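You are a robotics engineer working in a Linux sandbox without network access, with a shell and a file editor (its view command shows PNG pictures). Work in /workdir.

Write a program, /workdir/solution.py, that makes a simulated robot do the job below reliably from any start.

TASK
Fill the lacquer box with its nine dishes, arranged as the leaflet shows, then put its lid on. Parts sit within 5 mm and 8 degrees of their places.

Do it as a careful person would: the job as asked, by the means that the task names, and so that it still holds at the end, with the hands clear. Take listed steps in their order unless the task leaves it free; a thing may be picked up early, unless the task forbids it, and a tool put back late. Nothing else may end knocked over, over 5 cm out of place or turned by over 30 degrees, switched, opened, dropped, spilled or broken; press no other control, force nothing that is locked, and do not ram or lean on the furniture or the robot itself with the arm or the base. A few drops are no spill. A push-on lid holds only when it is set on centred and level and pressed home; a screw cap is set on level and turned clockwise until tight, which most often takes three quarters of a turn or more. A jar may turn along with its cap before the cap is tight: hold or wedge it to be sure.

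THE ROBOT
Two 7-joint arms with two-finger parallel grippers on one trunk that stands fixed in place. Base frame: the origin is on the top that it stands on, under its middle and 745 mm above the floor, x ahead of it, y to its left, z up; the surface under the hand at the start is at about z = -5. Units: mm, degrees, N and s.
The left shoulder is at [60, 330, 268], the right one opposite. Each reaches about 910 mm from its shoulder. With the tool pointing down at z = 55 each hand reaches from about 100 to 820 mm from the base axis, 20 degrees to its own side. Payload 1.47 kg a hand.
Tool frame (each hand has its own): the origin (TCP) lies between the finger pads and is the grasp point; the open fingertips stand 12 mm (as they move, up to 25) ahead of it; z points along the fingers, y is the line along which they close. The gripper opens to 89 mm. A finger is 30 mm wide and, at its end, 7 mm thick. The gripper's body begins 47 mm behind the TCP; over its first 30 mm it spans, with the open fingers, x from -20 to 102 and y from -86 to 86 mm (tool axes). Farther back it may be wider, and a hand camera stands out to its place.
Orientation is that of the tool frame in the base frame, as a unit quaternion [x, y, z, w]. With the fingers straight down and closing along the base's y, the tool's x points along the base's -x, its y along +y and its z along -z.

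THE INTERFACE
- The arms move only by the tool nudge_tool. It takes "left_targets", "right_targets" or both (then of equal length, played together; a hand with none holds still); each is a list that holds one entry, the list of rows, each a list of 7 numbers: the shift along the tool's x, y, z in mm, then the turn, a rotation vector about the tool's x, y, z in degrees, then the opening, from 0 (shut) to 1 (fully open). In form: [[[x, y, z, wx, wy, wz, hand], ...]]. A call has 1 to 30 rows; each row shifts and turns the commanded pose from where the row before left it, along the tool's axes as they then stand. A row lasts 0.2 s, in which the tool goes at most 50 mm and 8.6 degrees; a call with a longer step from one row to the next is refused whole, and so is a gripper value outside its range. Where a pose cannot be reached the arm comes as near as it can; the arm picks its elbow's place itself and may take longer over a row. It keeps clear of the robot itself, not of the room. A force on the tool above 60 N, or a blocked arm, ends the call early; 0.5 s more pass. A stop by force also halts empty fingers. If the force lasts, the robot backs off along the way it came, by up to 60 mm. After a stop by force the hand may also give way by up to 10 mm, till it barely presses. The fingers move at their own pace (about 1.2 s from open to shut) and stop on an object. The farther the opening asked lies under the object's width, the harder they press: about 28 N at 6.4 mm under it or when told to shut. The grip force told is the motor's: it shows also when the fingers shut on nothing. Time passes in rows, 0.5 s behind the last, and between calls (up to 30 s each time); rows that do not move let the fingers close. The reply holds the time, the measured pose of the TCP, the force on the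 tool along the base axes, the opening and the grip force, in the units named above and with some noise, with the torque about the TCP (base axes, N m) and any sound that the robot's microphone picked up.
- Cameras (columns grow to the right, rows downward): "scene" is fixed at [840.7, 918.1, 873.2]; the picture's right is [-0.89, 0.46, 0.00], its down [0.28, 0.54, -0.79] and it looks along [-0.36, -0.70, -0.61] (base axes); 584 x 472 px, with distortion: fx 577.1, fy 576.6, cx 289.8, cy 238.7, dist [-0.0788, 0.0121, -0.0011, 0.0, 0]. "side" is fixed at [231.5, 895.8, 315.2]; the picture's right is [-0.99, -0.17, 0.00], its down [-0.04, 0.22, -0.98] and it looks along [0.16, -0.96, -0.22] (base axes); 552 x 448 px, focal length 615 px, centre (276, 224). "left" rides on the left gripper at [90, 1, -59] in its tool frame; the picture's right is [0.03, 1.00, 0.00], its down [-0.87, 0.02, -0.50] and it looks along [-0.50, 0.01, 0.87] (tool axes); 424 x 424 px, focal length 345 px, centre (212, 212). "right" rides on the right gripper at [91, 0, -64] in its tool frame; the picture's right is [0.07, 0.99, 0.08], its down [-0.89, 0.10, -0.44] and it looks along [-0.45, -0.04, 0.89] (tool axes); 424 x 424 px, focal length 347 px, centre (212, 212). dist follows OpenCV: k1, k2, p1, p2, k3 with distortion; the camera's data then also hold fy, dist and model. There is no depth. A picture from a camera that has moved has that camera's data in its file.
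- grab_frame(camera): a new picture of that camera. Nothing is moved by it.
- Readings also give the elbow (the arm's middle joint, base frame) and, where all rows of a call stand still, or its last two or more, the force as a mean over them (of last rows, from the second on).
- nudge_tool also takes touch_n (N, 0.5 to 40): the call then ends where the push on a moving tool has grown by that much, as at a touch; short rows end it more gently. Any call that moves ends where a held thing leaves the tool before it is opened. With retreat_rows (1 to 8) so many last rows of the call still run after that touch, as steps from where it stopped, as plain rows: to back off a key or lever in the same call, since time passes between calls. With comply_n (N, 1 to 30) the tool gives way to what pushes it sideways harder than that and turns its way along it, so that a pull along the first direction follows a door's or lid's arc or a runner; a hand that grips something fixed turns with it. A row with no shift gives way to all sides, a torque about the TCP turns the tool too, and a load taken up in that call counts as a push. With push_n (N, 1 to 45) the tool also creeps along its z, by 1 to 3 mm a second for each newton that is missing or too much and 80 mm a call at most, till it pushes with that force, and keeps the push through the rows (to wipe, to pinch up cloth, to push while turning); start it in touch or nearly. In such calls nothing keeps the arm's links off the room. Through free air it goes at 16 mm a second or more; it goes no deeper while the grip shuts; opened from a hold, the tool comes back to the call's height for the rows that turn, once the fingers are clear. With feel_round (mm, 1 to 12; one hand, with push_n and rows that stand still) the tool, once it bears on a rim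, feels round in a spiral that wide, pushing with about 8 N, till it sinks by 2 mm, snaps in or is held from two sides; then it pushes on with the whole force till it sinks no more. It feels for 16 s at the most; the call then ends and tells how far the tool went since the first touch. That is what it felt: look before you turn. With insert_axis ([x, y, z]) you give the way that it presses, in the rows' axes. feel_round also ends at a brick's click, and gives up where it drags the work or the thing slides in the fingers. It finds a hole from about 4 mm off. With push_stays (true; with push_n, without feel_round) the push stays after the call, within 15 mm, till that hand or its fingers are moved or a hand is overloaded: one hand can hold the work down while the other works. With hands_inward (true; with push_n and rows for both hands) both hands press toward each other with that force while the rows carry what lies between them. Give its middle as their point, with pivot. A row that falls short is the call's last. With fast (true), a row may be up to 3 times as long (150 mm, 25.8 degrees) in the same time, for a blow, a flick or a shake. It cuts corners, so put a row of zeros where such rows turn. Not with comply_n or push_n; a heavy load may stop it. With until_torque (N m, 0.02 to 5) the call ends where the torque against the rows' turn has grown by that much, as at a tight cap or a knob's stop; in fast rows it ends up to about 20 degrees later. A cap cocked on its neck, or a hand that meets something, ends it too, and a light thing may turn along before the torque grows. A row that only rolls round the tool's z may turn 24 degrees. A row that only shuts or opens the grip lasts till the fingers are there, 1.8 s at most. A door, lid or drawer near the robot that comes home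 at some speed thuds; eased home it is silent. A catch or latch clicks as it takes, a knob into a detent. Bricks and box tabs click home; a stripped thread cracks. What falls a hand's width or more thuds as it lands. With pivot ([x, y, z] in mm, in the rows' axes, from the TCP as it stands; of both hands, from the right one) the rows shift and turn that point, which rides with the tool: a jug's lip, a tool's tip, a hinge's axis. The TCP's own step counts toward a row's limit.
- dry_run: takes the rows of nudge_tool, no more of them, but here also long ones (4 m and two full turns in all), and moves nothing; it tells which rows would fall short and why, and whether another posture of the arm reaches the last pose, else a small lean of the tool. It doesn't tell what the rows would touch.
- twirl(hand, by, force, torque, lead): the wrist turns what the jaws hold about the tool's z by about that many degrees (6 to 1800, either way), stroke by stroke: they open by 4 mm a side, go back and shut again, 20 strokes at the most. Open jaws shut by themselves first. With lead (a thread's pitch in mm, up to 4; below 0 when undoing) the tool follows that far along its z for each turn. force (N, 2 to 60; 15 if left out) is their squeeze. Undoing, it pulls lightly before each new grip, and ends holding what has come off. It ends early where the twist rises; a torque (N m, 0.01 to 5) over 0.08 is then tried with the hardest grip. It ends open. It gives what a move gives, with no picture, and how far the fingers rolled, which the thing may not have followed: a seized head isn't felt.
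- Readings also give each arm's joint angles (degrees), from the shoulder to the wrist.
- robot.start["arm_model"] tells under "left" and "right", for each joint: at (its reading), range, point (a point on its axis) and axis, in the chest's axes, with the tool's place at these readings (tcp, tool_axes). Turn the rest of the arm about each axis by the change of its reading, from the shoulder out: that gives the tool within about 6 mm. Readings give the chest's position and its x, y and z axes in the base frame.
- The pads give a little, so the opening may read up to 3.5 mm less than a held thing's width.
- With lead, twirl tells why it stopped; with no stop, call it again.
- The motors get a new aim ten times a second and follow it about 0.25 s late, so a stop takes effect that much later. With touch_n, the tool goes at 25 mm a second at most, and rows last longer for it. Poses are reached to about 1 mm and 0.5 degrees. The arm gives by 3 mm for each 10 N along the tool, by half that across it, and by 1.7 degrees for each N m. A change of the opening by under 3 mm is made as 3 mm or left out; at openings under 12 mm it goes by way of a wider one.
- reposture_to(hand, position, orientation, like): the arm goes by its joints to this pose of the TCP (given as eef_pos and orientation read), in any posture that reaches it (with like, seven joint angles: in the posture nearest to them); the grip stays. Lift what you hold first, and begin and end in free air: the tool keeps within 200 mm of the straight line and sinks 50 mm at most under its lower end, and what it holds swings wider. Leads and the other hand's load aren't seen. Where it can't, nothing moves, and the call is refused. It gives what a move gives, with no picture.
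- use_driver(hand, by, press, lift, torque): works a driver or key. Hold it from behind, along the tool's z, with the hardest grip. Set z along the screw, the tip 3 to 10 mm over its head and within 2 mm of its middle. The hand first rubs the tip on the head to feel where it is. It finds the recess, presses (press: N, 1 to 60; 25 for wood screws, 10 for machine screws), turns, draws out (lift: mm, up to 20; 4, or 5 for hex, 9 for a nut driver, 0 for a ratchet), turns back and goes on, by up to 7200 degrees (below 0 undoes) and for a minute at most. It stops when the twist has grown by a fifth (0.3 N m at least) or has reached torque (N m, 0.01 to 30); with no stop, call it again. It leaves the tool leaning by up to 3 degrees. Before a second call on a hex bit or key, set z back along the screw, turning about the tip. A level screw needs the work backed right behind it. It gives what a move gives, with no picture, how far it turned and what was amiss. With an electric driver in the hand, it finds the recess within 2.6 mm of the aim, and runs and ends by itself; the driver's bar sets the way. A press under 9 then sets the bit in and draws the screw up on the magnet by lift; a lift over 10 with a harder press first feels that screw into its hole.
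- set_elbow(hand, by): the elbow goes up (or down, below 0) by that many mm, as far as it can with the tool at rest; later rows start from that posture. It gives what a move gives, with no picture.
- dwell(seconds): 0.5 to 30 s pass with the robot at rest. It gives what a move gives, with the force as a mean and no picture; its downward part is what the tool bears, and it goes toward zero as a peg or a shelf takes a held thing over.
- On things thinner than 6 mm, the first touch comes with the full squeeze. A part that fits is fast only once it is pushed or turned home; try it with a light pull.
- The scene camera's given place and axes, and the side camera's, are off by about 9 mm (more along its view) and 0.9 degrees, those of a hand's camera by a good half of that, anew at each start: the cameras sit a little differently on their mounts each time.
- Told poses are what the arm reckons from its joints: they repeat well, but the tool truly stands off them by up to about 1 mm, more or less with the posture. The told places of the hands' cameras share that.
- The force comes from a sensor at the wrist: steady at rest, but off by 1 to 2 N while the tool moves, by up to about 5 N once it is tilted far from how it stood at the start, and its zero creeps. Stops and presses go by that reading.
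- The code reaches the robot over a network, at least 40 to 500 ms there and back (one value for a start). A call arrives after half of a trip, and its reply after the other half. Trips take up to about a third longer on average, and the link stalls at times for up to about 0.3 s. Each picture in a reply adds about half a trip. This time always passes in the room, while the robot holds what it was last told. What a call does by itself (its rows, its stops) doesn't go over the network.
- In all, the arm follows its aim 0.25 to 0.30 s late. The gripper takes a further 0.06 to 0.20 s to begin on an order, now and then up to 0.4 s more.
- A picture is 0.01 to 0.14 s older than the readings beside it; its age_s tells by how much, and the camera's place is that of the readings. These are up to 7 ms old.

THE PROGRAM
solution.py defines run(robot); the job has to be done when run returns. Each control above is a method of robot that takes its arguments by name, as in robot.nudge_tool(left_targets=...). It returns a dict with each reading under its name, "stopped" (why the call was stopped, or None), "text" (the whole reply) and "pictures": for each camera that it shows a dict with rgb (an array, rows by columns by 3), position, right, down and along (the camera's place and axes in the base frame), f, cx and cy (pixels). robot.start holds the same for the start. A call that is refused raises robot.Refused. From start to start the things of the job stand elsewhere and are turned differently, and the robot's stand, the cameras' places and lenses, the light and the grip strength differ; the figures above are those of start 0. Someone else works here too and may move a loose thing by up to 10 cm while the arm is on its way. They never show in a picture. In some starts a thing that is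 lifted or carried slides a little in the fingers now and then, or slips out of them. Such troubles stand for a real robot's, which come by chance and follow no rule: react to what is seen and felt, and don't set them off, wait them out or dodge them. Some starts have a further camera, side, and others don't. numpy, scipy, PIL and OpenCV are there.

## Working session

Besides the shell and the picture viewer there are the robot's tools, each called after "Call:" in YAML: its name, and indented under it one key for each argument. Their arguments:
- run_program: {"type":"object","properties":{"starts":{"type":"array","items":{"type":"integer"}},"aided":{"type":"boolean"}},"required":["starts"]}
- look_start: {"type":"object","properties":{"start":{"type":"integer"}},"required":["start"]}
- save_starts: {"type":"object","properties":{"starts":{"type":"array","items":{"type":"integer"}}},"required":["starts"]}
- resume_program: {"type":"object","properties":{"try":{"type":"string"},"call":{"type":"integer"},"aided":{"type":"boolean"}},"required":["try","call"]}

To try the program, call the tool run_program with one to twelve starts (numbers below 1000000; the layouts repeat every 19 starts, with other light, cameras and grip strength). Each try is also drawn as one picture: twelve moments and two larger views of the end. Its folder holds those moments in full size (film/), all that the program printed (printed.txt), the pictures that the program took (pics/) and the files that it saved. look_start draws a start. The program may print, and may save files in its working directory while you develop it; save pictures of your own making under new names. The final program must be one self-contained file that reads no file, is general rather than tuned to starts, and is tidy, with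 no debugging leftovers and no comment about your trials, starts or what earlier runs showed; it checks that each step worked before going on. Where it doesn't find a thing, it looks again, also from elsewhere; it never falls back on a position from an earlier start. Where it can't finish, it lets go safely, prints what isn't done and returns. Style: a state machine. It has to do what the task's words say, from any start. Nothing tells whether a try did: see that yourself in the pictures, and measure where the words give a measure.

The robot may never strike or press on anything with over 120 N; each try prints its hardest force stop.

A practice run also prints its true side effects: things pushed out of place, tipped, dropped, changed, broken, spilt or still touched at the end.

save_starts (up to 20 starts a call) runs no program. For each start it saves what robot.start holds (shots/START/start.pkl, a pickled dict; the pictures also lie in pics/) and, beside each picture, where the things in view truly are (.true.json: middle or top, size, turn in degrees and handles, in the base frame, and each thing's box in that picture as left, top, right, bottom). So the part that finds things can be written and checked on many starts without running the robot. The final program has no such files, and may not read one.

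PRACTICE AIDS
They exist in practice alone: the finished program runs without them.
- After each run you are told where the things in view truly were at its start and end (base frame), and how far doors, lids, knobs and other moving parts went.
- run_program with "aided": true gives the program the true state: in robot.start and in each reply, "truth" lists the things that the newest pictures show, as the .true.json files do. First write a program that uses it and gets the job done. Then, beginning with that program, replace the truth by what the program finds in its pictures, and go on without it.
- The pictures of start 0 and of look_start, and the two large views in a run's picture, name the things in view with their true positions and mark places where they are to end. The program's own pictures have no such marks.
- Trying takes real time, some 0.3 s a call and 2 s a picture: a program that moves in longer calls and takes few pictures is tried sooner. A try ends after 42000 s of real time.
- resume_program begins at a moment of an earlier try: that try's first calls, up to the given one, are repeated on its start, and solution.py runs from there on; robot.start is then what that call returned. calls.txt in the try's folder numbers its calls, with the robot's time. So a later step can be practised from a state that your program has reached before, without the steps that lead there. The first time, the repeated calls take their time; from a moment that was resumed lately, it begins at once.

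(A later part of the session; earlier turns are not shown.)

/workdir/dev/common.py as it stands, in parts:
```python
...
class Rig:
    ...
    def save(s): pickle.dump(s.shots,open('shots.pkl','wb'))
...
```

Call:
run_program:
  starts: [2017,2018,2019,2020,2021,2022,2023,2024]

```text
start 2017: the program ran to its end; ended at 623 s after 351 calls; force stops 0; side effects: none; picture: runs/030_start2017/film.png
truly, at the start (base frame, mm): lacquer box base middle [349.0, -18.0, 5.0], turned -76.0 degrees; jujube dish middle [242.0, 227.0, 11.0], turned 145.0 degrees; rice puff dish middle [114.0, 64.0, 11.0], turned -33.0 degrees; ginkgo nut dish middle [360.0, 139.0, 11.0], turned 76.0 degrees; dried apricot dish middle [391.0, -190.0, 11.0], turned 123.0 degrees; black sesame sweet dish middle [148.0, -73.0, 11.0], turned -16.0 degrees; pine pollen sweet dish middle [229.0, -203.0, 11.0], turned 76.0 degrees; berry sweet dish middle [81.0, 198.0, 11.0], turned 121.0 degrees; walnut dish middle [484.0, -291.0, 11.0], turned 77.0 degrees; pine nut cup middle [291.0, -401.0, 18.0], turned -65.0 degrees; lacquer box lid middle [385.0, 420.0, 34.0], turned 36.0 degrees; lacquer box leaflet middle [609.0, 68.0, 123.0], turned -84.0 degrees; shed crock middle [701.0, -417.0, 74.0], turned -64.0 degrees
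truly, at the end (base frame, mm): lacquer box base middle [349.0, -17.0, 5.0], turned -76.0 degrees; jujube dish middle [293.0, -30.0, 18.0], turned -166.0 degrees; rice puff dish middle [319.0, -69.0, 18.0], turned -121.0 degrees; ginkgo nut dish middle [363.0, -74.0, 18.0], turned -77.0 degrees; dried apricot dish middle [400.0, -47.0, 18.0], turned -31.0 degrees; black sesame sweet dish middle [406.0, -2.0, 18.0], turned 14.0 degrees; pine pollen sweet dish middle [380.0, 33.0, 18.0], turned 58.0 degrees; berry sweet dish middle [336.0, 41.0, 18.0], turned 104.0 degrees; walnut dish middle [299.0, 14.0, 18.0], turned 149.0 degrees; pine nut cup middle [350.0, -17.0, 26.0], turned 14.0 degrees; lacquer box lid middle [350.0, -18.0, 41.0], turned -32.0 degrees
The box is filled and its lid is on.

start 2018: the program ran to its end; ended at 651 s after 352 calls; force stops 0; side effects: none; picture: runs/030_start2018/film.png
truly, at the start (base frame, mm): lacquer box base middle [417.0, -75.0, 6.0], turned -95.0 degrees; jujube dish middle [231.0, -283.0, 11.0], turned -107.0 degrees; rice puff dish middle [359.0, -244.0, 11.0], turned -105.0 degrees; ginkgo nut dish middle [258.0, 209.0, 11.0], turned 34.0 degrees; dried apricot dish middle [453.0, -284.0, 11.0], turned 60.0 degrees; black sesame sweet dish middle [505.0, 136.0, 11.0], turned 67.0 degrees; pine pollen sweet dish middle [204.0, -150.0, 11.0], turned 6.0 degrees; berry sweet dish middle [369.0, 177.0, 11.0], turned -11.0 degrees; walnut dish middle [270.0, 81.0, 11.0], turned 81.0 degrees; pine nut cup middle [471.0, -394.0, 19.0], turned 90.0 degrees; lacquer box lid middle [465.0, 388.0, 36.0], turned -133.0 degrees; lacquer box leaflet middle [673.0, -132.0, 125.0], turned -85.0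 degrees
truly, at the end (base frame, mm): lacquer box base middle [416.0, -74.0, 6.0], turned -95.0 degrees; jujube dish middle [356.0, -68.0, 20.0], turned 175.0 degrees; rice puff dish middle [369.0, -113.0, 20.0], turned -140.0 degrees; ginkgo nut dish middle [412.0, -135.0, 20.0], turned -95.0 degrees; dried apricot dish middle [457.0, -120.0, 20.0], turned -50.0 degrees; black sesame sweet dish middle [478.0, -78.0, 20.0], turned -5.0 degrees; pine pollen sweet dish middle [463.0, -33.0, 20.0], turned 40.0 degrees; berry sweet dish middle [423.0, -12.0, 20.0], turned 85.0 degrees; walnut dish middle [377.0, -26.0, 20.0], turned 130.0 degrees; pine nut cup middle [417.0, -73.0, 27.0], turned -50.0 degrees; lacquer box lid middle [417.0, -74.0, 43.0], turned 175.0 degrees
The pine nut cup has slipped from the fingers.
The box is filled and its lid is on.

start 2019: the program ran to its end; ended at 550 s after 309 calls; force stops 0; side effects: none; picture: runs/030_start2019/film.png
truly, at the start (base frame, mm): lacquer box base middle [468.0, -101.0, 4.0], turned -88.0 degrees; jujube dish middle [620.0, -253.0, 10.0], turned -129.0 degrees; rice puff dish middle [271.0, 151.0, 10.0], turned 106.0 degrees; ginkgo nut dish middle [329.0, -249.0, 10.0], turned 42.0 degrees; dried apricot dish middle [492.0, -312.0, 10.0], turned -34.0 degrees; black sesame sweet dish middle [498.0, -520.0, 10.0], turned -86.0 degrees; pine pollen sweet dish middle [227.0, 25.0, 10.0], turned -153.0 degrees; berry sweet dish middle [251.0, 275.0, 10.0], turned -59.0 degrees; walnut dish middle [460.0, 83.0, 10.0], turned -108.0 degrees; pine nut cup middle [205.0, -423.0, 18.0], turned -66.0 degrees; lacquer box lid middle [460.0, 346.0, 35.0], turned -84.0 degrees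; lacquer box leaflet middle [741.0, -71.0, 134.0], turned -76.0 degrees
truly, at the end (base frame, mm): lacquer box base middle [468.0, -101.0, 4.0], turned -87.0 degrees; jujube dish middle [407.0, -104.0, 18.0], turned -177.0 degrees; rice puff dish middle [426.0, -148.0, 18.0], turned -132.0 degrees; ginkgo nut dish middle [472.0, -163.0, 18.0], turned -87.0 degrees; dried apricot dish middle [515.0, -142.0, 18.0], turned -42.0 degrees; black sesame sweet dish middle [530.0, -97.0, 18.0], turned 3.0 degrees; pine pollen sweet dish middle [509.0, -55.0, 18.0], turned 48.0 degrees; berry sweet dish middle [465.0, -39.0, 18.0], turned 94.0 degrees; walnut dish middle [421.0, -59.0, 18.0], turned 138.0 degrees; pine nut cup middle [468.0, -101.0, 26.0], turned 3.0 degrees; lacquer box lid middle [468.0, -102.0, 42.0], turned -132.0 degrees
The box is filled and its lid is on.

start 2020: the program ran to its end; ended at 649 s after 341 calls; force stops 0; side effects: none; picture: runs/030_start2020/film.png
truly, at the start (base frame, mm): lacquer box base middle [298.0, 14.0, 3.0], turned 79.0 degrees; jujube dish middle [243.0, 229.0, 9.0], turned -81.0 degrees; rice puff dish middle [259.0, 328.0, 9.0], turned 111.0 degrees; ginkgo nut dish middle [384.0, -307.0, 9.0], turned -82.0 degrees; dried apricot dish middle [258.0, -353.0, 9.0], turned 105.0 degrees; black sesame sweet dish middle [479.0, -395.0, 9.0], turned 116.0 degrees; pine pollen sweet dish middle [498.0, 38.0, 9.0], turned 163.0 degrees; berry sweet dish middle [526.0, 139.0, 9.0], turned 165.0 degrees; walnut dish middle [509.0, -84.0, 9.0], turned -9.0 degrees; pine nut cup middle [401.0, -209.0, 17.0], turned 160.0 degrees; lacquer box lid middle [550.0, 367.0, 35.0], turned -139.0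 degrees; lacquer box leaflet middle [731.0, -97.0, 118.0], turned -86.0 degrees
truly, at the end (base frame, mm): lacquer box base middle [299.0, 14.0, 3.0], turned 79.0 degrees; jujube dish middle [237.0, 28.0, 18.0], turned 169.0 degrees; rice puff dish middle [245.0, -21.0, 18.0], turned -146.0 degrees; ginkgo nut dish middle [287.0, -49.0, 18.0], turned -102.0 degrees; dried apricot dish middle [335.0, -39.0, 18.0], turned -56.0 degrees; black sesame sweet dish middle [362.0, 3.0, 18.0], turned -11.0 degrees; pine pollen sweet dish middle [353.0, 50.0, 18.0], turned 34.0 degrees; berry sweet dish middle [313.0, 77.0, 18.0], turned 79.0 degrees; walnut dish middle [264.0, 69.0, 18.0], turned 124.0 degrees; pine nut cup middle [299.0, 14.0, 25.0], turned 169.0 degrees; lacquer box lid middle [300.0, 14.0, 42.0], turned 168.0 degrees
The grip on the apricot dish failed.
The box is filled and its lid is on.

start 2021: the program ran to its end; ended at 790 s after 377 calls; force stops 0; side effects: none; picture: runs/030_start2021/film.png
truly, at the start (base frame, mm): lacquer box base middle [343.0, 59.0, 11.0], turned -95.0 degrees; jujube dish middle [144.0, 166.0, 17.0], turned 18.0 degrees; rice puff dish middle [42.0, 142.0, 17.0], turned 60.0 degrees; ginkgo nut dish middle [77.0, -210.0, 17.0], turned 156.0 degrees; dried apricot dish middle [295.0, 458.0, 17.0], turned -43.0 degrees; black sesame sweet dish middle [284.0, 267.0, 17.0], turned 65.0 degrees; pine pollen sweet dish middle [465.0, 239.0, 17.0], turned -135.0 degrees; berry sweet dish middle [164.0, -183.0, 17.0], turned -33.0 degrees; walnut dish middle [398.0, -299.0, 17.0], turned 52.0 degrees; pine nut cup middle [153.0, 56.0, 25.0], turned 168.0 degrees; lacquer box lid middle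 [505.0, 430.0, 43.0], turned -173.0 degrees; lacquer box leaflet middle [625.0, -58.0, 126.0], turned -95.0 degrees
truly, at the end (base frame, mm): lacquer box base middle [343.0, 58.0, 11.0], turned -95.0 degrees; jujube dish middle [278.0, 64.0, 25.0], turned 175.0 degrees; rice puff dish middle [293.0, 16.0, 25.0], turned -140.0 degrees; ginkgo nut dish middle [339.0, -7.0, 25.0], turned -95.0 degrees; dried apricot dish middle [386.0, 8.0, 25.0], turned -50.0 degrees; black sesame sweet dish middle [408.0, 53.0, 25.0], turned -5.0 degrees; pine pollen sweet dish middle [394.0, 100.0, 25.0], turned 40.0 degrees; berry sweet dish middle [350.0, 123.0, 25.0], turned 86.0 degrees; walnut dish middle [302.0, 109.0, 25.0], turned 130.0 degrees; pine nut cup middle [344.0, 58.0, 34.0], turned 175.0 degrees; lacquer box lid middle [344.0, 59.0, 51.0], turned 130.0 degrees
The sesame dish has slipped from the fingers.
The box is filled and its lid is on.

start 2022: the program ran to its end; ended at 726 s after 364 calls; force stops 0; side effects: none; picture: runs/030_start2022/film.png
truly, at the start (base frame, mm): lacquer box base middle [362.0, -60.0, 1.0], turned -63.0 degrees; jujube dish middle [25.0, 212.0, 6.0], turned 80.0 degrees; rice puff dish middle [515.0, -309.0, 6.0], turned -97.0 degrees; ginkgo nut dish middle [141.0, 68.0, 6.0], turned -105.0 degrees; dried apricot dish middle [114.0, -74.0, 6.0], turned 30.0 degrees; black sesame sweet dish middle [355.0, -468.0, 6.0], turned 131.0 degrees; pine pollen sweet dish middle [510.0, -201.0, 6.0], turned -103.0 degrees; berry sweet dish middle [298.0, -350.0, 6.0], turned -1.0 degrees; walnut dish middle [294.0, 174.0, 6.0], turned -131.0 degrees; pine nut cup middle [168.0, -156.0, 13.0],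 turned -72.0 degrees; lacquer box lid middle [293.0, 357.0, 29.0], turned 176.0 degrees; lacquer box leaflet middle [611.0, 64.0, 129.0], turned -62.0 degrees
truly, at the end (base frame, mm): lacquer box base middle [361.0, -60.0, 1.0], turned -64.0 degrees; jujube dish middle [310.0, -85.0, 13.0], turned -154.0 degrees; rice puff dish middle [343.0, -116.0, 14.0], turned -109.0 degrees; ginkgo nut dish middle [388.0, -113.0, 14.0], turned -64.0 degrees; dried apricot dish middle [416.0, -78.0, 14.0], turned -19.0 degrees; black sesame sweet dish middle [413.0, -35.0, 13.0], turned 26.0 degrees; pine pollen sweet dish middle [379.0, -5.0, 13.0], turned 71.0 degrees; berry sweet dish middle [336.0, -8.0, 13.0], turned 116.0 degrees; walnut dish middle [306.0, -41.0, 13.0], turned 161.0 degrees; pine nut cup middle [361.0, -61.0, 21.0], turned -154.0 degrees; lacquer box lid middle [362.0, -62.0, 36.0], turned 116.0 degrees
The jujube dish has slipped from the fingers.
The box is filled and its lid is on.

start 2023: the program ran to its end; ended at 581 s after 330 calls; force stops 0; side effects: none; picture: runs/030_start2023/film.png
truly, at the start (base frame, mm): lacquer box base middle [280.0, -47.0, 10.0], turned -86.0 degrees; jujube dish middle [437.0, -377.0, 15.0], turned -2.0 degrees; rice puff dish middle [217.0, -335.0, 15.0], turned 32.0 degrees; ginkgo nut dish middle [477.0, -104.0, 15.0], turned -111.0 degrees; dried apricot dish middle [270.0, 299.0, 15.0], turned 136.0 degrees; black sesame sweet dish middle [478.0, 134.0, 15.0], turned -175.0 degrees; pine pollen sweet dish middle [474.0, 28.0, 15.0], turned -153.0 degrees; berry sweet dish middle [317.0, -270.0, 15.0], turned -67.0 degrees; walnut dish middle [515.0, -267.0, 15.0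], turned 160.0 degrees; pine nut cup middle [212.0, 176.0, 23.0], turned 143.0 degrees; lacquer box lid middle [479.0, 313.0, 41.0], turned -84.0 degrees; lacquer box leaflet middle [703.0, -134.0, 139.0], turned -86.0 degrees
truly, at the end (base frame, mm): lacquer box base middle [281.0, -46.0, 10.0], turned -86.0 degrees; jujube dish middle [217.0, -50.0, 24.0], turned -175.0 degrees; rice puff dish middle [238.0, -95.0, 24.0], turned -131.0 degrees; ginkgo nut dish middle [286.0, -110.0, 24.0], turned -86.0 degrees; dried apricot dish middle [331.0, -87.0, 24.0], turned -41.0 degrees; black sesame sweet dish middle [345.0, -40.0, 24.0], turned 5.0 degrees; pine pollen sweet dish middle [324.0, 3.0, 24.0], turned 49.0 degrees; berry sweet dish middle [276.0, 19.0, 24.0], turned 94.0 degrees; walnut dish middle [232.0, -2.0, 24.0], turned 139.0 degrees; pine nut cup middle [280.0, -46.0, 32.0], turned -131.0 degrees; lacquer box lid middle [281.0, -46.0, 49.0], turned -131.0 degrees
The box is filled and its lid is on.

start 2024: the program ran to its end; ended at 558 s after 318 calls; force stops 0; side effects: none; picture: runs/030_start2024/film.png
truly, at the start (base frame, mm): lacquer box base middle [314.0, 21.0, 4.0], turned 67.0 degrees; jujube dish middle [434.0, -80.0, 9.0], turned -7.0 degrees; rice puff dish middle [311.0, -195.0, 9.0], turned -122.0 degrees; ginkgo nut dish middle [508.0, 153.0, 9.0], turned -17.0 degrees; dried apricot dish middle [375.0, -319.0, 9.0], turned -113.0 degrees; black sesame sweet dish middle [385.0, 289.0, 9.0], turned -59.0 degrees; pine pollen sweet dish middle [197.0, -140.0, 9.0], turned 140.0 degrees; berry sweet dish middle [465.0, -236.0, 9.0], turned -58.0 degrees; walnut dish middle [367.0, 153.0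, 9.0], turned 22.0 degrees; pine nut cup middle [368.0, 383.0, 16.0], turned -62.0 degrees; lacquer box lid middle [587.0, 372.0, 32.0], turned 146.0 degrees; lacquer box leaflet middle [684.0, -45.0, 137.0], turned -102.0 degrees
truly, at the end (base frame, mm): lacquer box base middle [311.0, 21.0, 4.0], turned 67.0 degrees; jujube dish middle [260.0, 44.0, 17.0], turned 157.0 degrees; rice puff dish middle [257.0, 0.0, 17.0], turned -158.0 degrees; ginkgo nut dish middle [290.0, -32.0, 17.0], turned -113.0 degrees; dried apricot dish middle [335.0, -32.0, 17.0], turned -68.0 degrees; black sesame sweet dish middle [365.0, 0.0, 17.0], turned -23.0 degrees; pine pollen sweet dish middle [365.0, 43.0, 17.0], turned 22.0 degrees; berry sweet dish middle [334.0, 74.0, 17.0], turned 67.0 degrees; walnut dish middle [290.0, 75.0, 17.0], turned 112.0 degrees; pine nut cup middle [311.0, 21.0, 24.0], turned -158.0 degrees; lacquer box lid middle [313.0, 21.0, 39.0], turned 67.0 degrees
The grip on the berry dish failed.
The box is filled and its lid is on.
```

```bash
cd /workdir; python3 -c "
from PIL import Image
import glob
fs=sorted(glob.glob('runs/029_start2012/pics/*.png'))[-9:]
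print(fs)
W=Image.new('RGB',(424*3,424*3))
for i,f in enumerate(fs): W.paste(Image.open(f).convert('RGB').resize((424,424)),(424*(i%3),424*(i//3)))
W.save('/tmp/sheet2012.png')
"
```

```text
['runs/029_start2012/pics/322_right.png', 'runs/029_start2012/pics/331_right.png', 'runs/029_start2012/pics/338_left.png', 'runs/029_start2012/pics/348_left.png', 'runs/029_start2012/pics/356_left.png', 'runs/029_start2012/pics/360_left.png', 'runs/029_start2012/pics/368_left.png', 'runs/029_start2012/pics/375_right.png', 'runs/029_start2012/pics/388_left.png']
```

View /tmp/sheet2012.png

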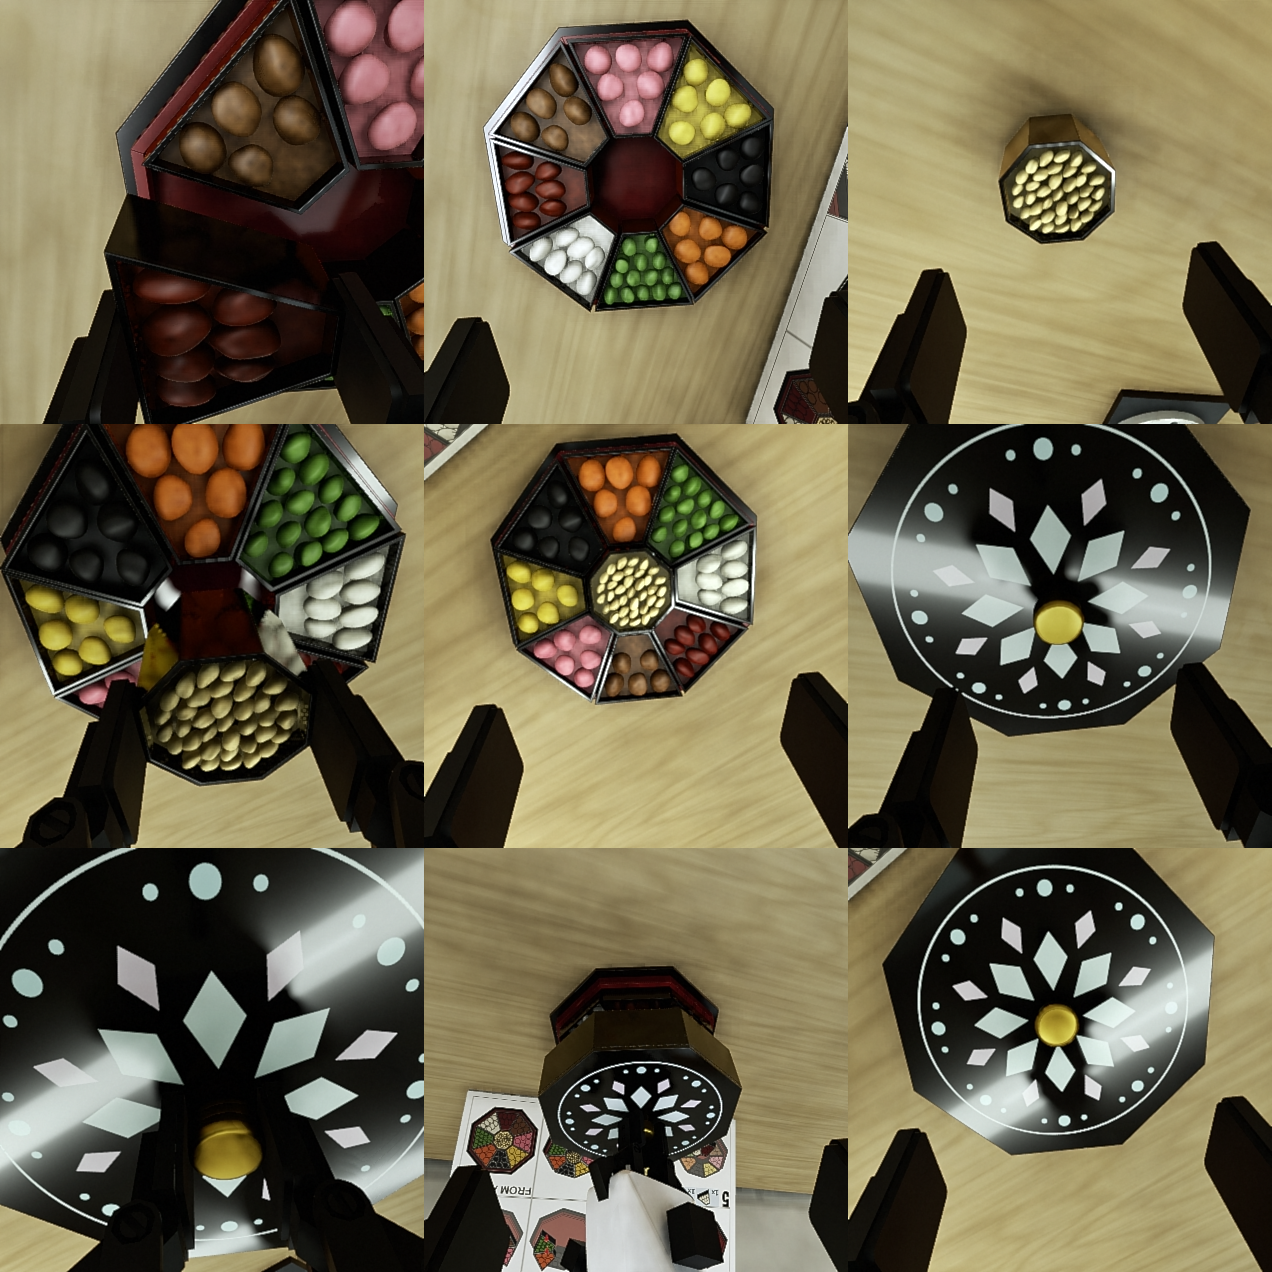

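View /workdir/runs/030_start2021/film.png

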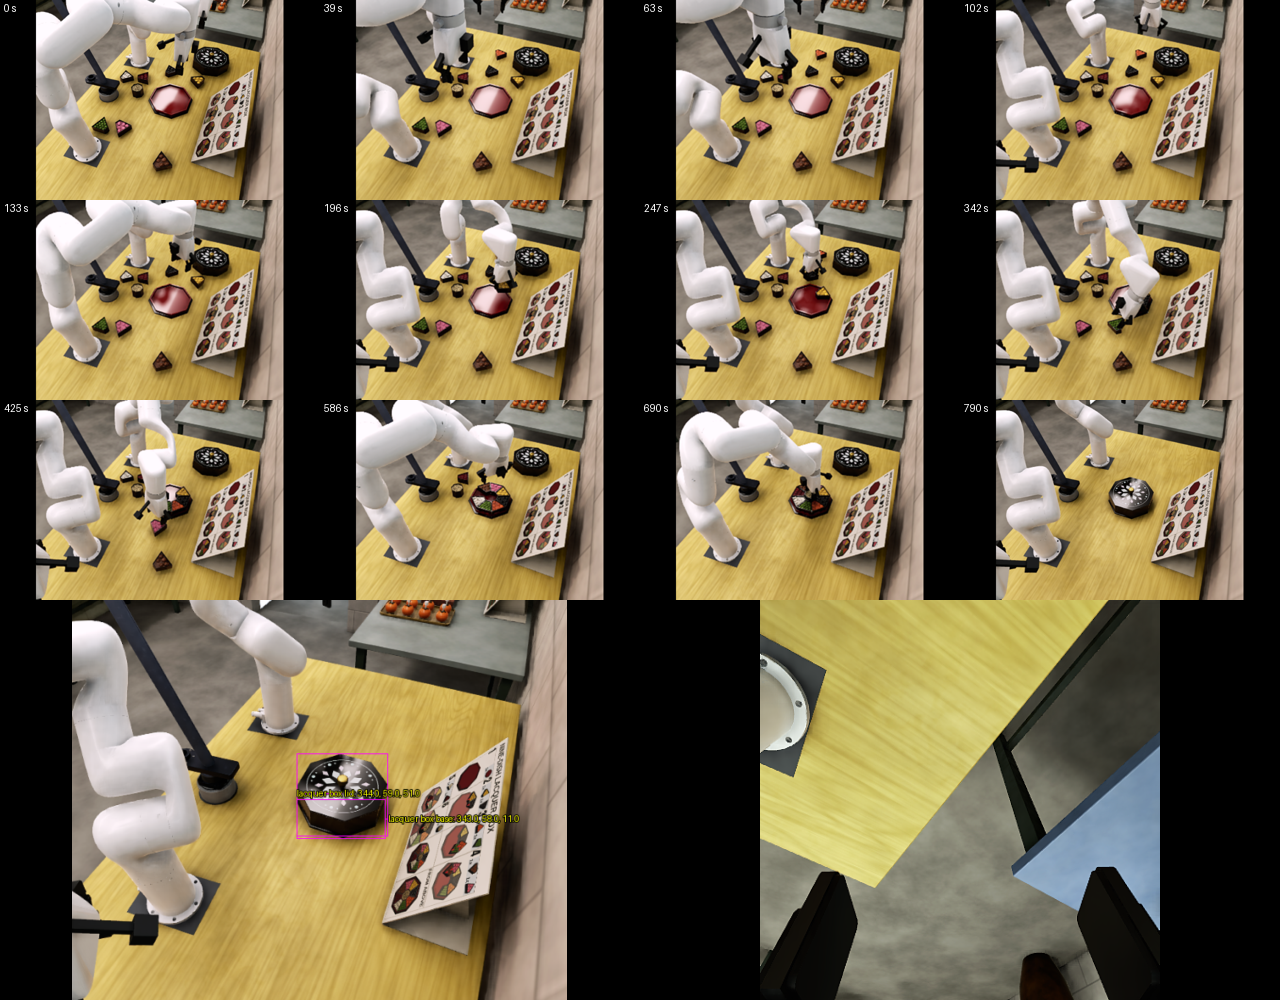

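```bash
cd /workdir; cat > /tmp/chk.py <<'E'
import numpy as np
R={
2017:((349,-17,-76),[(293,-30,-166),(319,-69,-121),(363,-74,-77),(400,-47,-31),(406,-2,14),(380,33,58),(336,41,104),(299,14,149)],(350,-17,14),(350,-18,-32)),
2018:((416,-74,-95),[(356,-68,175),(369,-113,-140),(412,-135,-95),(457,-120,-50),(478,-78,-5),(463,-33,40),(423,-12,85),(377,-26,130)],(417,-73,-50),(417,-74,175)),
2019:((468,-101,-87),[(407,-104,-177),(426,-148,-132),(472,-163,-87),(515,-142,-42),(530,-97,3),(509,-55,48),(465,-39,94),(421,-59,138)],(468,-101,3),(468,-102,-132)),
2020:((299,14,79),[(237,28,169),(245,-21,-146),(287,-49,-102),(335,-39,-56),(362,3,-11),(353,50,34),(313,77,79),(264,69,124)],(299,14,169),(300,14,168)),
2021:((343,58,-95),[(278,64,175),(293,16,-140),(339,-7,-95),(386,8,-50),(408,53,-5),(394,100,40),(350,123,86),(302,109,130)],(344,58,175),(344,59,130)),
2022:((361,-60,-64),[(310,-85,-154),(343,-116,-109),(388,-113,-64),(416,-78,-19),(413,-35,26),(379,-5,71),(336,-8,116),(306,-41,161)],(361,-61,-154),(362,-62,116)),
2023:((281,-46,-86),[(217,-50,-175),(238,-95,-131),(286,-110,-86),(331,-87,-41),(345,-40,5),(324,3,49),(276,19,94),(232,-2,139)],(280,-46,-131),(281,-46,-131)),
2024:((311,21,67),[(260,44,157),(257,0,-158),(290,-32,-113),(335,-32,-68),(365,0,-23),(365,43,22),(334,74,67),(290,75,112)],(311,21,-158),(313,21,67))}
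for s,(b,d,c,l) in R.items():
    d=np.array(d,float); a=b[2]-90+45*np.arange(8); u=np.c_[np.cos(np.radians(a)),np.sin(np.radians(a))]
    rel=d[:,:2]-b[:2]; r=(rel*u).sum(1).mean()
    w=lambda x,p:(x+p/2)%p-p/2
    print(s,'r %.1f'%r,'max off %.1f'%np.linalg.norm(rel-r*u,axis=1).max(),'max turn',abs(w(d[:,2]-a,360)).max(),'cup %.1f'%np.hypot(c[0]-b[0],c[1]-b[1]),w(c[2]-b[2],45),'lid %.1f'%np.hypot(l[0]-b[0],l[1]-b[1]),w(l[2]-b[2],45))
E
python3 /tmp/chk.py; cmp solution.py runs/030_start2024/solution.py && echo same; sed -n 1,45p solution.py; grep -n "open(\|imwrite\|\.save(\|pickle\|import " solution.py; cat runs/029_start*/printed.txt runs/030_start*/printed.txt | sed 's/the [a-z ]* \(dish\|cup\)/the X/I' | sort | uniq -c
```

```text
2017 r 58.9 max off 1.7 max turn 1.0 cup 1.0 0.0 lid 1.4 -1.0
2018 r 61.6 max off 1.8 max turn 0.0 cup 1.4 0.0 lid 1.0 0.0
2019 r 62.2 max off 1.1 max turn 1.0 cup 0.0 0.0 lid 1.0 0.0
2020 r -64.3 max off 2.1 max turn 180.0 cup 0.0 0.0 lid 1.0 -1.0
2021 r 65.5 max off 1.7 max turn 1.0 cup 1.0 0.0 lid 1.4 0.0
2022 r 58.0 max off 1.8 max turn 0.0 cup 1.0 0.0 lid 2.2 0.0
2023 r 64.8 max off 1.9 max turn 1.0 cup 1.0 0.0 lid 0.0 0.0
2024 r -57.6 max off 2.5 max turn 180.0 cup 0.0 0.0 lid 2.0 0.0
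same
"""Fill the lacquer box with its nine dishes as the leaflet shows, then put the lid on.

The hand cameras survey the table, read the leaflet and calibrate themselves on the box. Each part
is then located, gripped, measured in the hand, lowered into its place by touch and checked. A part
that has been moved or has slipped from the fingers is looked for, set upright and taken again.
Units are mm, degrees and N; poses are 4x4 matrices in the robot's base frame.
"""
import contextlib
import itertools
from collections import Counter
from dataclasses import dataclass, replace
from enum import Enum, auto

import cv2
import numpy as np
from scipy.ndimage import maximum_filter1d
from scipy.optimize import least_squares, linear_sum_assignment
from scipy.spatial import ConvexHull
from scipy.spatial.distance import cdist
from scipy.spatial.transform import Rotation

# The set at nominal size; the actual size is measured. Octagons are given from middle to flat.
BOX_FOOT, BOX_FOOT_HEIGHT, BOX_FLOOR = 104.0, 7.0, 7.5
RIM_OUTER, RIM_INNER, RIM_HEIGHT = 96.0, 91.0, 21.0
DISH_LENGTH, DISH_WIDTH, DISH_HEIGHT, WALL = 58.4, 72.5, 32.0, 2.1
CUP_RADIUS, CUP_HEIGHT = 29.0, 47.0
LID_RADIUS, LID_HEIGHT, KNOB_RADIUS, KNOB_TOP = 101.5, 57.0, 13.0, 81.0
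RING_RADIUS = 60.5

# Lightness, redness and yellowness of each wedge's filling.
FILLINGS = {
    "apricot dish": (-0.02, 0.35, 0.3), "berry dish": (0.01, 0.26, -0.23),
    "ginkgo dish": (-0.26, -0.37, 0.32), "jujube dish": (-0.49, 0.58, -0.04),
    "pollen dish": (0.13, -0.06, 0.33), "rice dish": (0.17, -0.13, -0.16),
    "sesame dish": (-0.77, -0.11, -0.12), "walnut dish": (-0.31, 0.18, 0.09),
}
# The order of the leaflet's steps, as slots counted clockwise from the top of its drawing.
SLOT_ORDER = (7, 0, 1, 2, 6, 5, 3, 4)


# ---------------------------------------------------------------- geometry

UP = np.array([0.0, 0.0, 1.0])


8:import contextlib
9:import itertools
10:from collections import Counter
11:from dataclasses import dataclass, replace
12:from enum import Enum, auto
14:import cv2
15:import numpy as np
16:from scipy.ndimage import maximum_filter1d
17:from scipy.optimize import least_squares, linear_sum_assignment
18:from scipy.spatial import ConvexHull
19:from scipy.spatial.distance import cdist
20:from scipy.spatial.transform import Rotation
     20 The box is filled and its lid is on.
      8 the X failed.
      9 the X has slipped from the fingers.
```

```bash
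cd /workdir; python3 -c "
from PIL import Image
import glob
fs=sorted(glob.glob('runs/030_start2020/pics/*.png'))
fs=[f for f in fs if 'left' in f or 'right' in f][:30]
print(fs)
W=Image.new('RGB',(300*6,300*5))
for i,f in enumerate(fs): W.paste(Image.open(f).convert('RGB').resize((300,300)),(300*(i%6),300*(i//6)))
W.save('/tmp/sheet2020.png')
"
```

```text
['runs/030_start2020/pics/000_left.png', 'runs/030_start2020/pics/000_right.png', 'runs/030_start2020/pics/007_left.png', 'runs/030_start2020/pics/009_left.png', 'runs/030_start2020/pics/013_left.png', 'runs/030_start2020/pics/017_left.png', 'runs/030_start2020/pics/021_left.png', 'runs/030_start2020/pics/023_right.png', 'runs/030_start2020/pics/026_right.png', 'runs/030_start2020/pics/029_right.png', 'runs/030_start2020/pics/033_right.png', 'runs/030_start2020/pics/037_right.png', 'runs/030_start2020/pics/048_left.png', 'runs/030_start2020/pics/050_left.png', 'runs/030_start2020/pics/053_left.png', 'runs/030_start2020/pics/056_left.png', 'runs/030_start2020/pics/060_left.png', 'runs/030_start2020/pics/075_right.png', 'runs/030_start2020/pics/077_right.png', 'runs/030_start2020/pics/080_right.png', 'runs/030_start2020/pics/082_right.png', 'runs/030_start2020/pics/085_right.png', 'runs/030_start2020/pics/089_right.png', 'runs/030_start2020/pics/099_right.png', 'runs/030_start2020/pics/108_right.png', 'runs/030_start2020/pics/114_right.png', 'runs/030_start2020/pics/126_right.png', 'runs/030_start2020/pics/135_right.png', 'runs/030_start2020/pics/138_right.png', 'runs/030_start2020/pics/147_right.png']
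```

View /tmp/sheet2020.png

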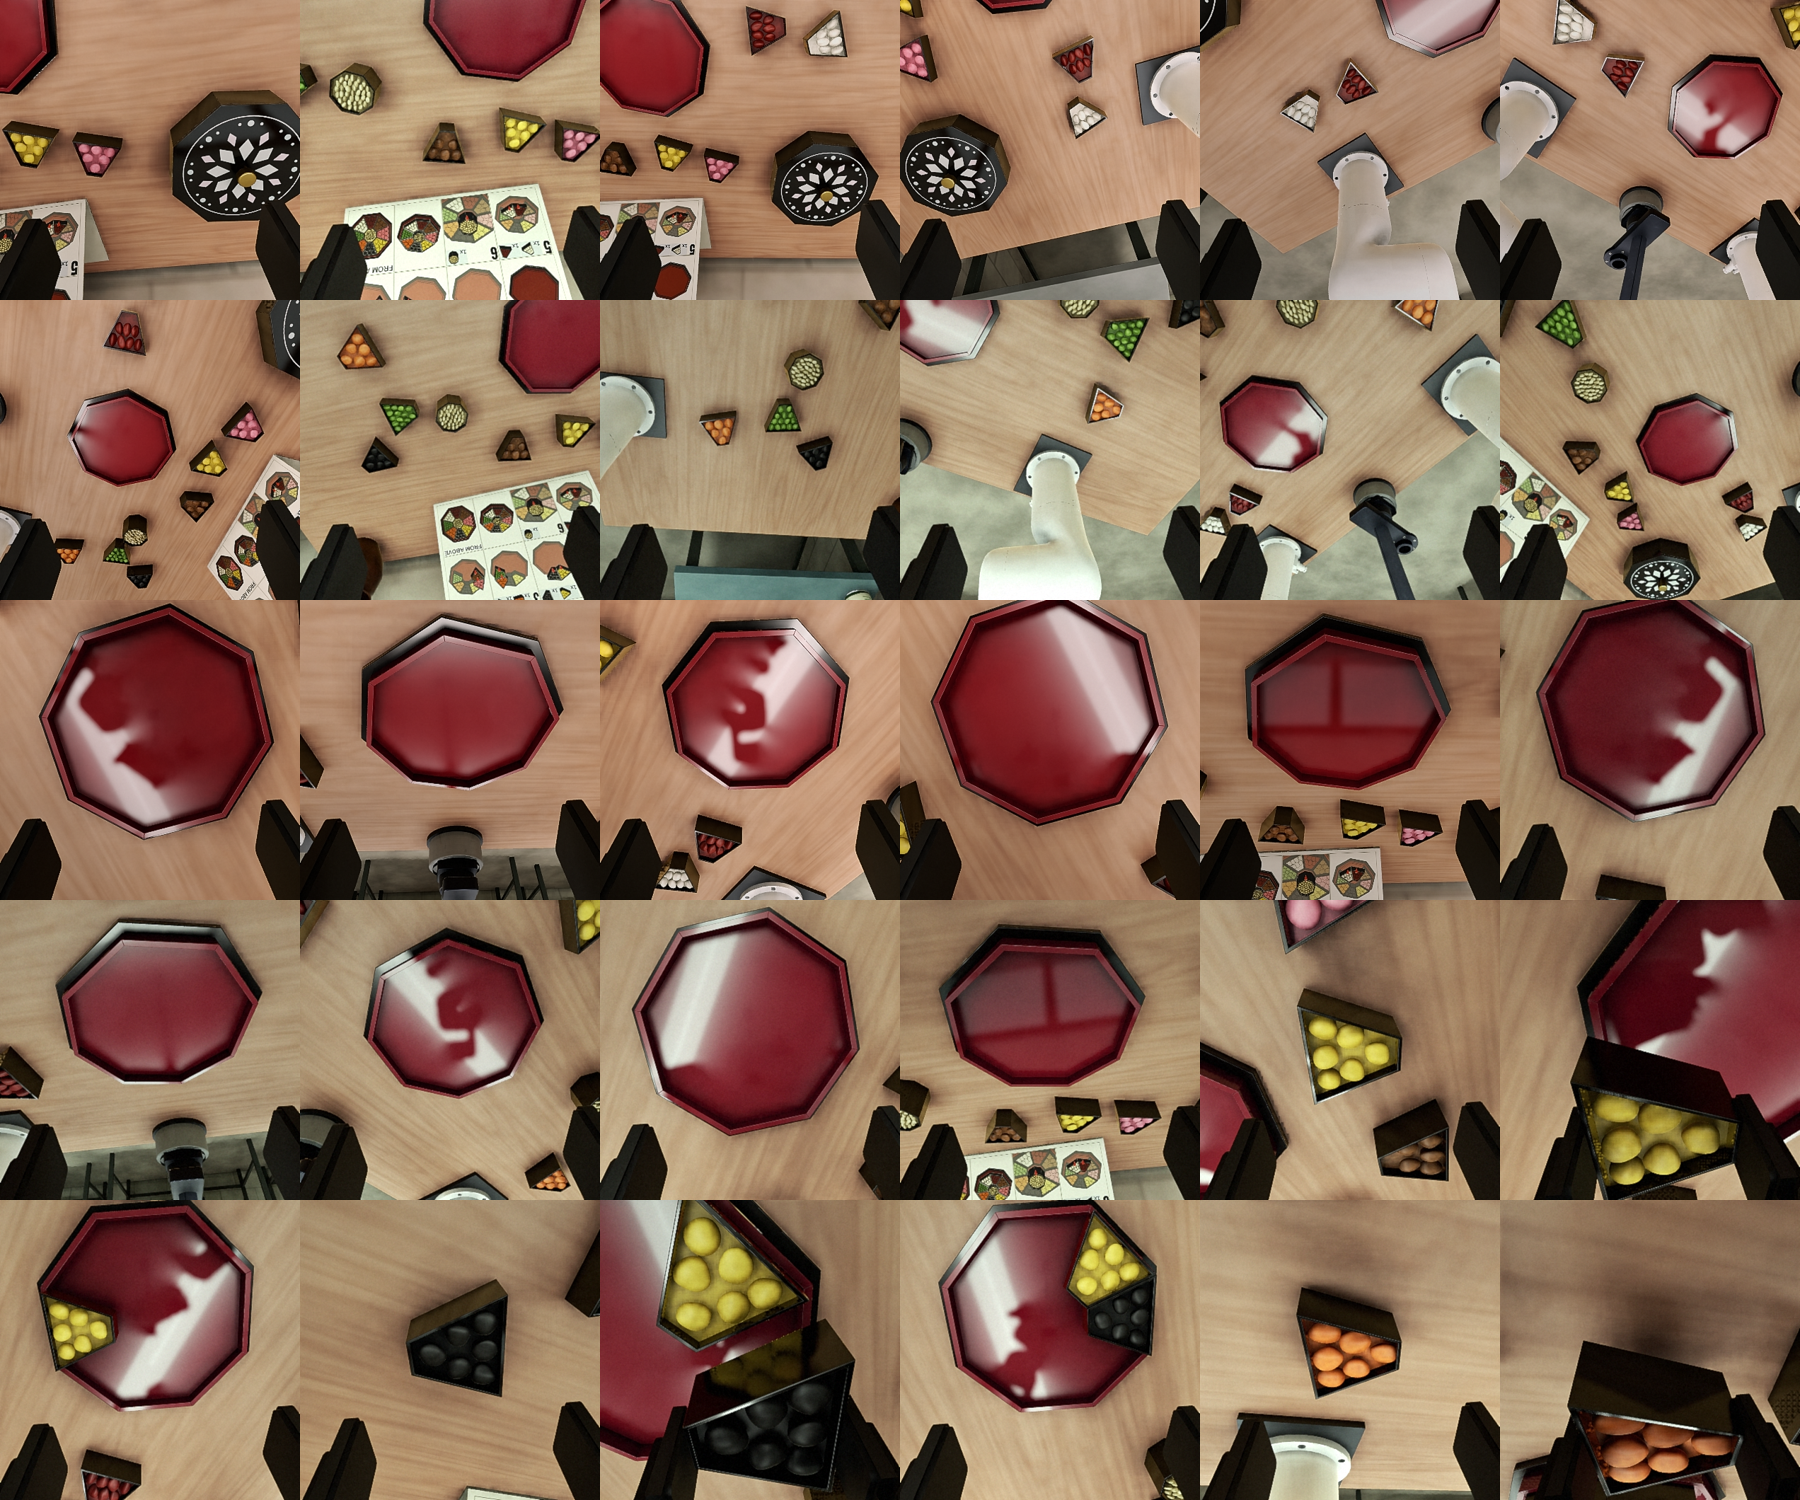

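Call:
look_start:
  start: 2020

```text
time: 0.0
left_eef_pos: [396.3, 238.4, 315.5]
left_orientation: [0.0, 1.0, 0.0, 0.0]
left_contact_force: [0.0, 0.0, 0.0]
left_wrist_torque: [0.0, 0.0, 0.0]
left_finger_gap: 88.8
left_grasp_force: 0.0
left_joint angles: [47.2, -28.6, -25.1, 126.6, -11.9, 79.9, -153.1]
left_elbow: [8.9, 417.1, 547.9]
right_eef_pos: [384.5, -74.8, 329.7]
right_orientation: [0.0, 1.0, 0.0, 0.0]
right_contact_force: [0.0, 0.0, 0.0]
right_wrist_torque: [0.0, 0.0, 0.0]
right_finger_gap: 88.8
right_grasp_force: 0.0
right_joint angles: [42.0, -12.9, -3.3, 113.8, -0.8, 79.1, -141.1]
right_elbow: [51.2, -342.0, 565.0]
chest position: [-0.1, 0.1, 268.2]
chest axes: [[1.0, 0.0001, 0.0], [-0.0001, 1.0, 0.0], [0.0, 0.0, 1.0]]
pictures: runs/031_start2020/pics/000_scene.png, runs/031_start2020/pics/000_right.png, runs/031_start2020/pics/000_left.png, runs/031_start2020/pics/000_side.png
```

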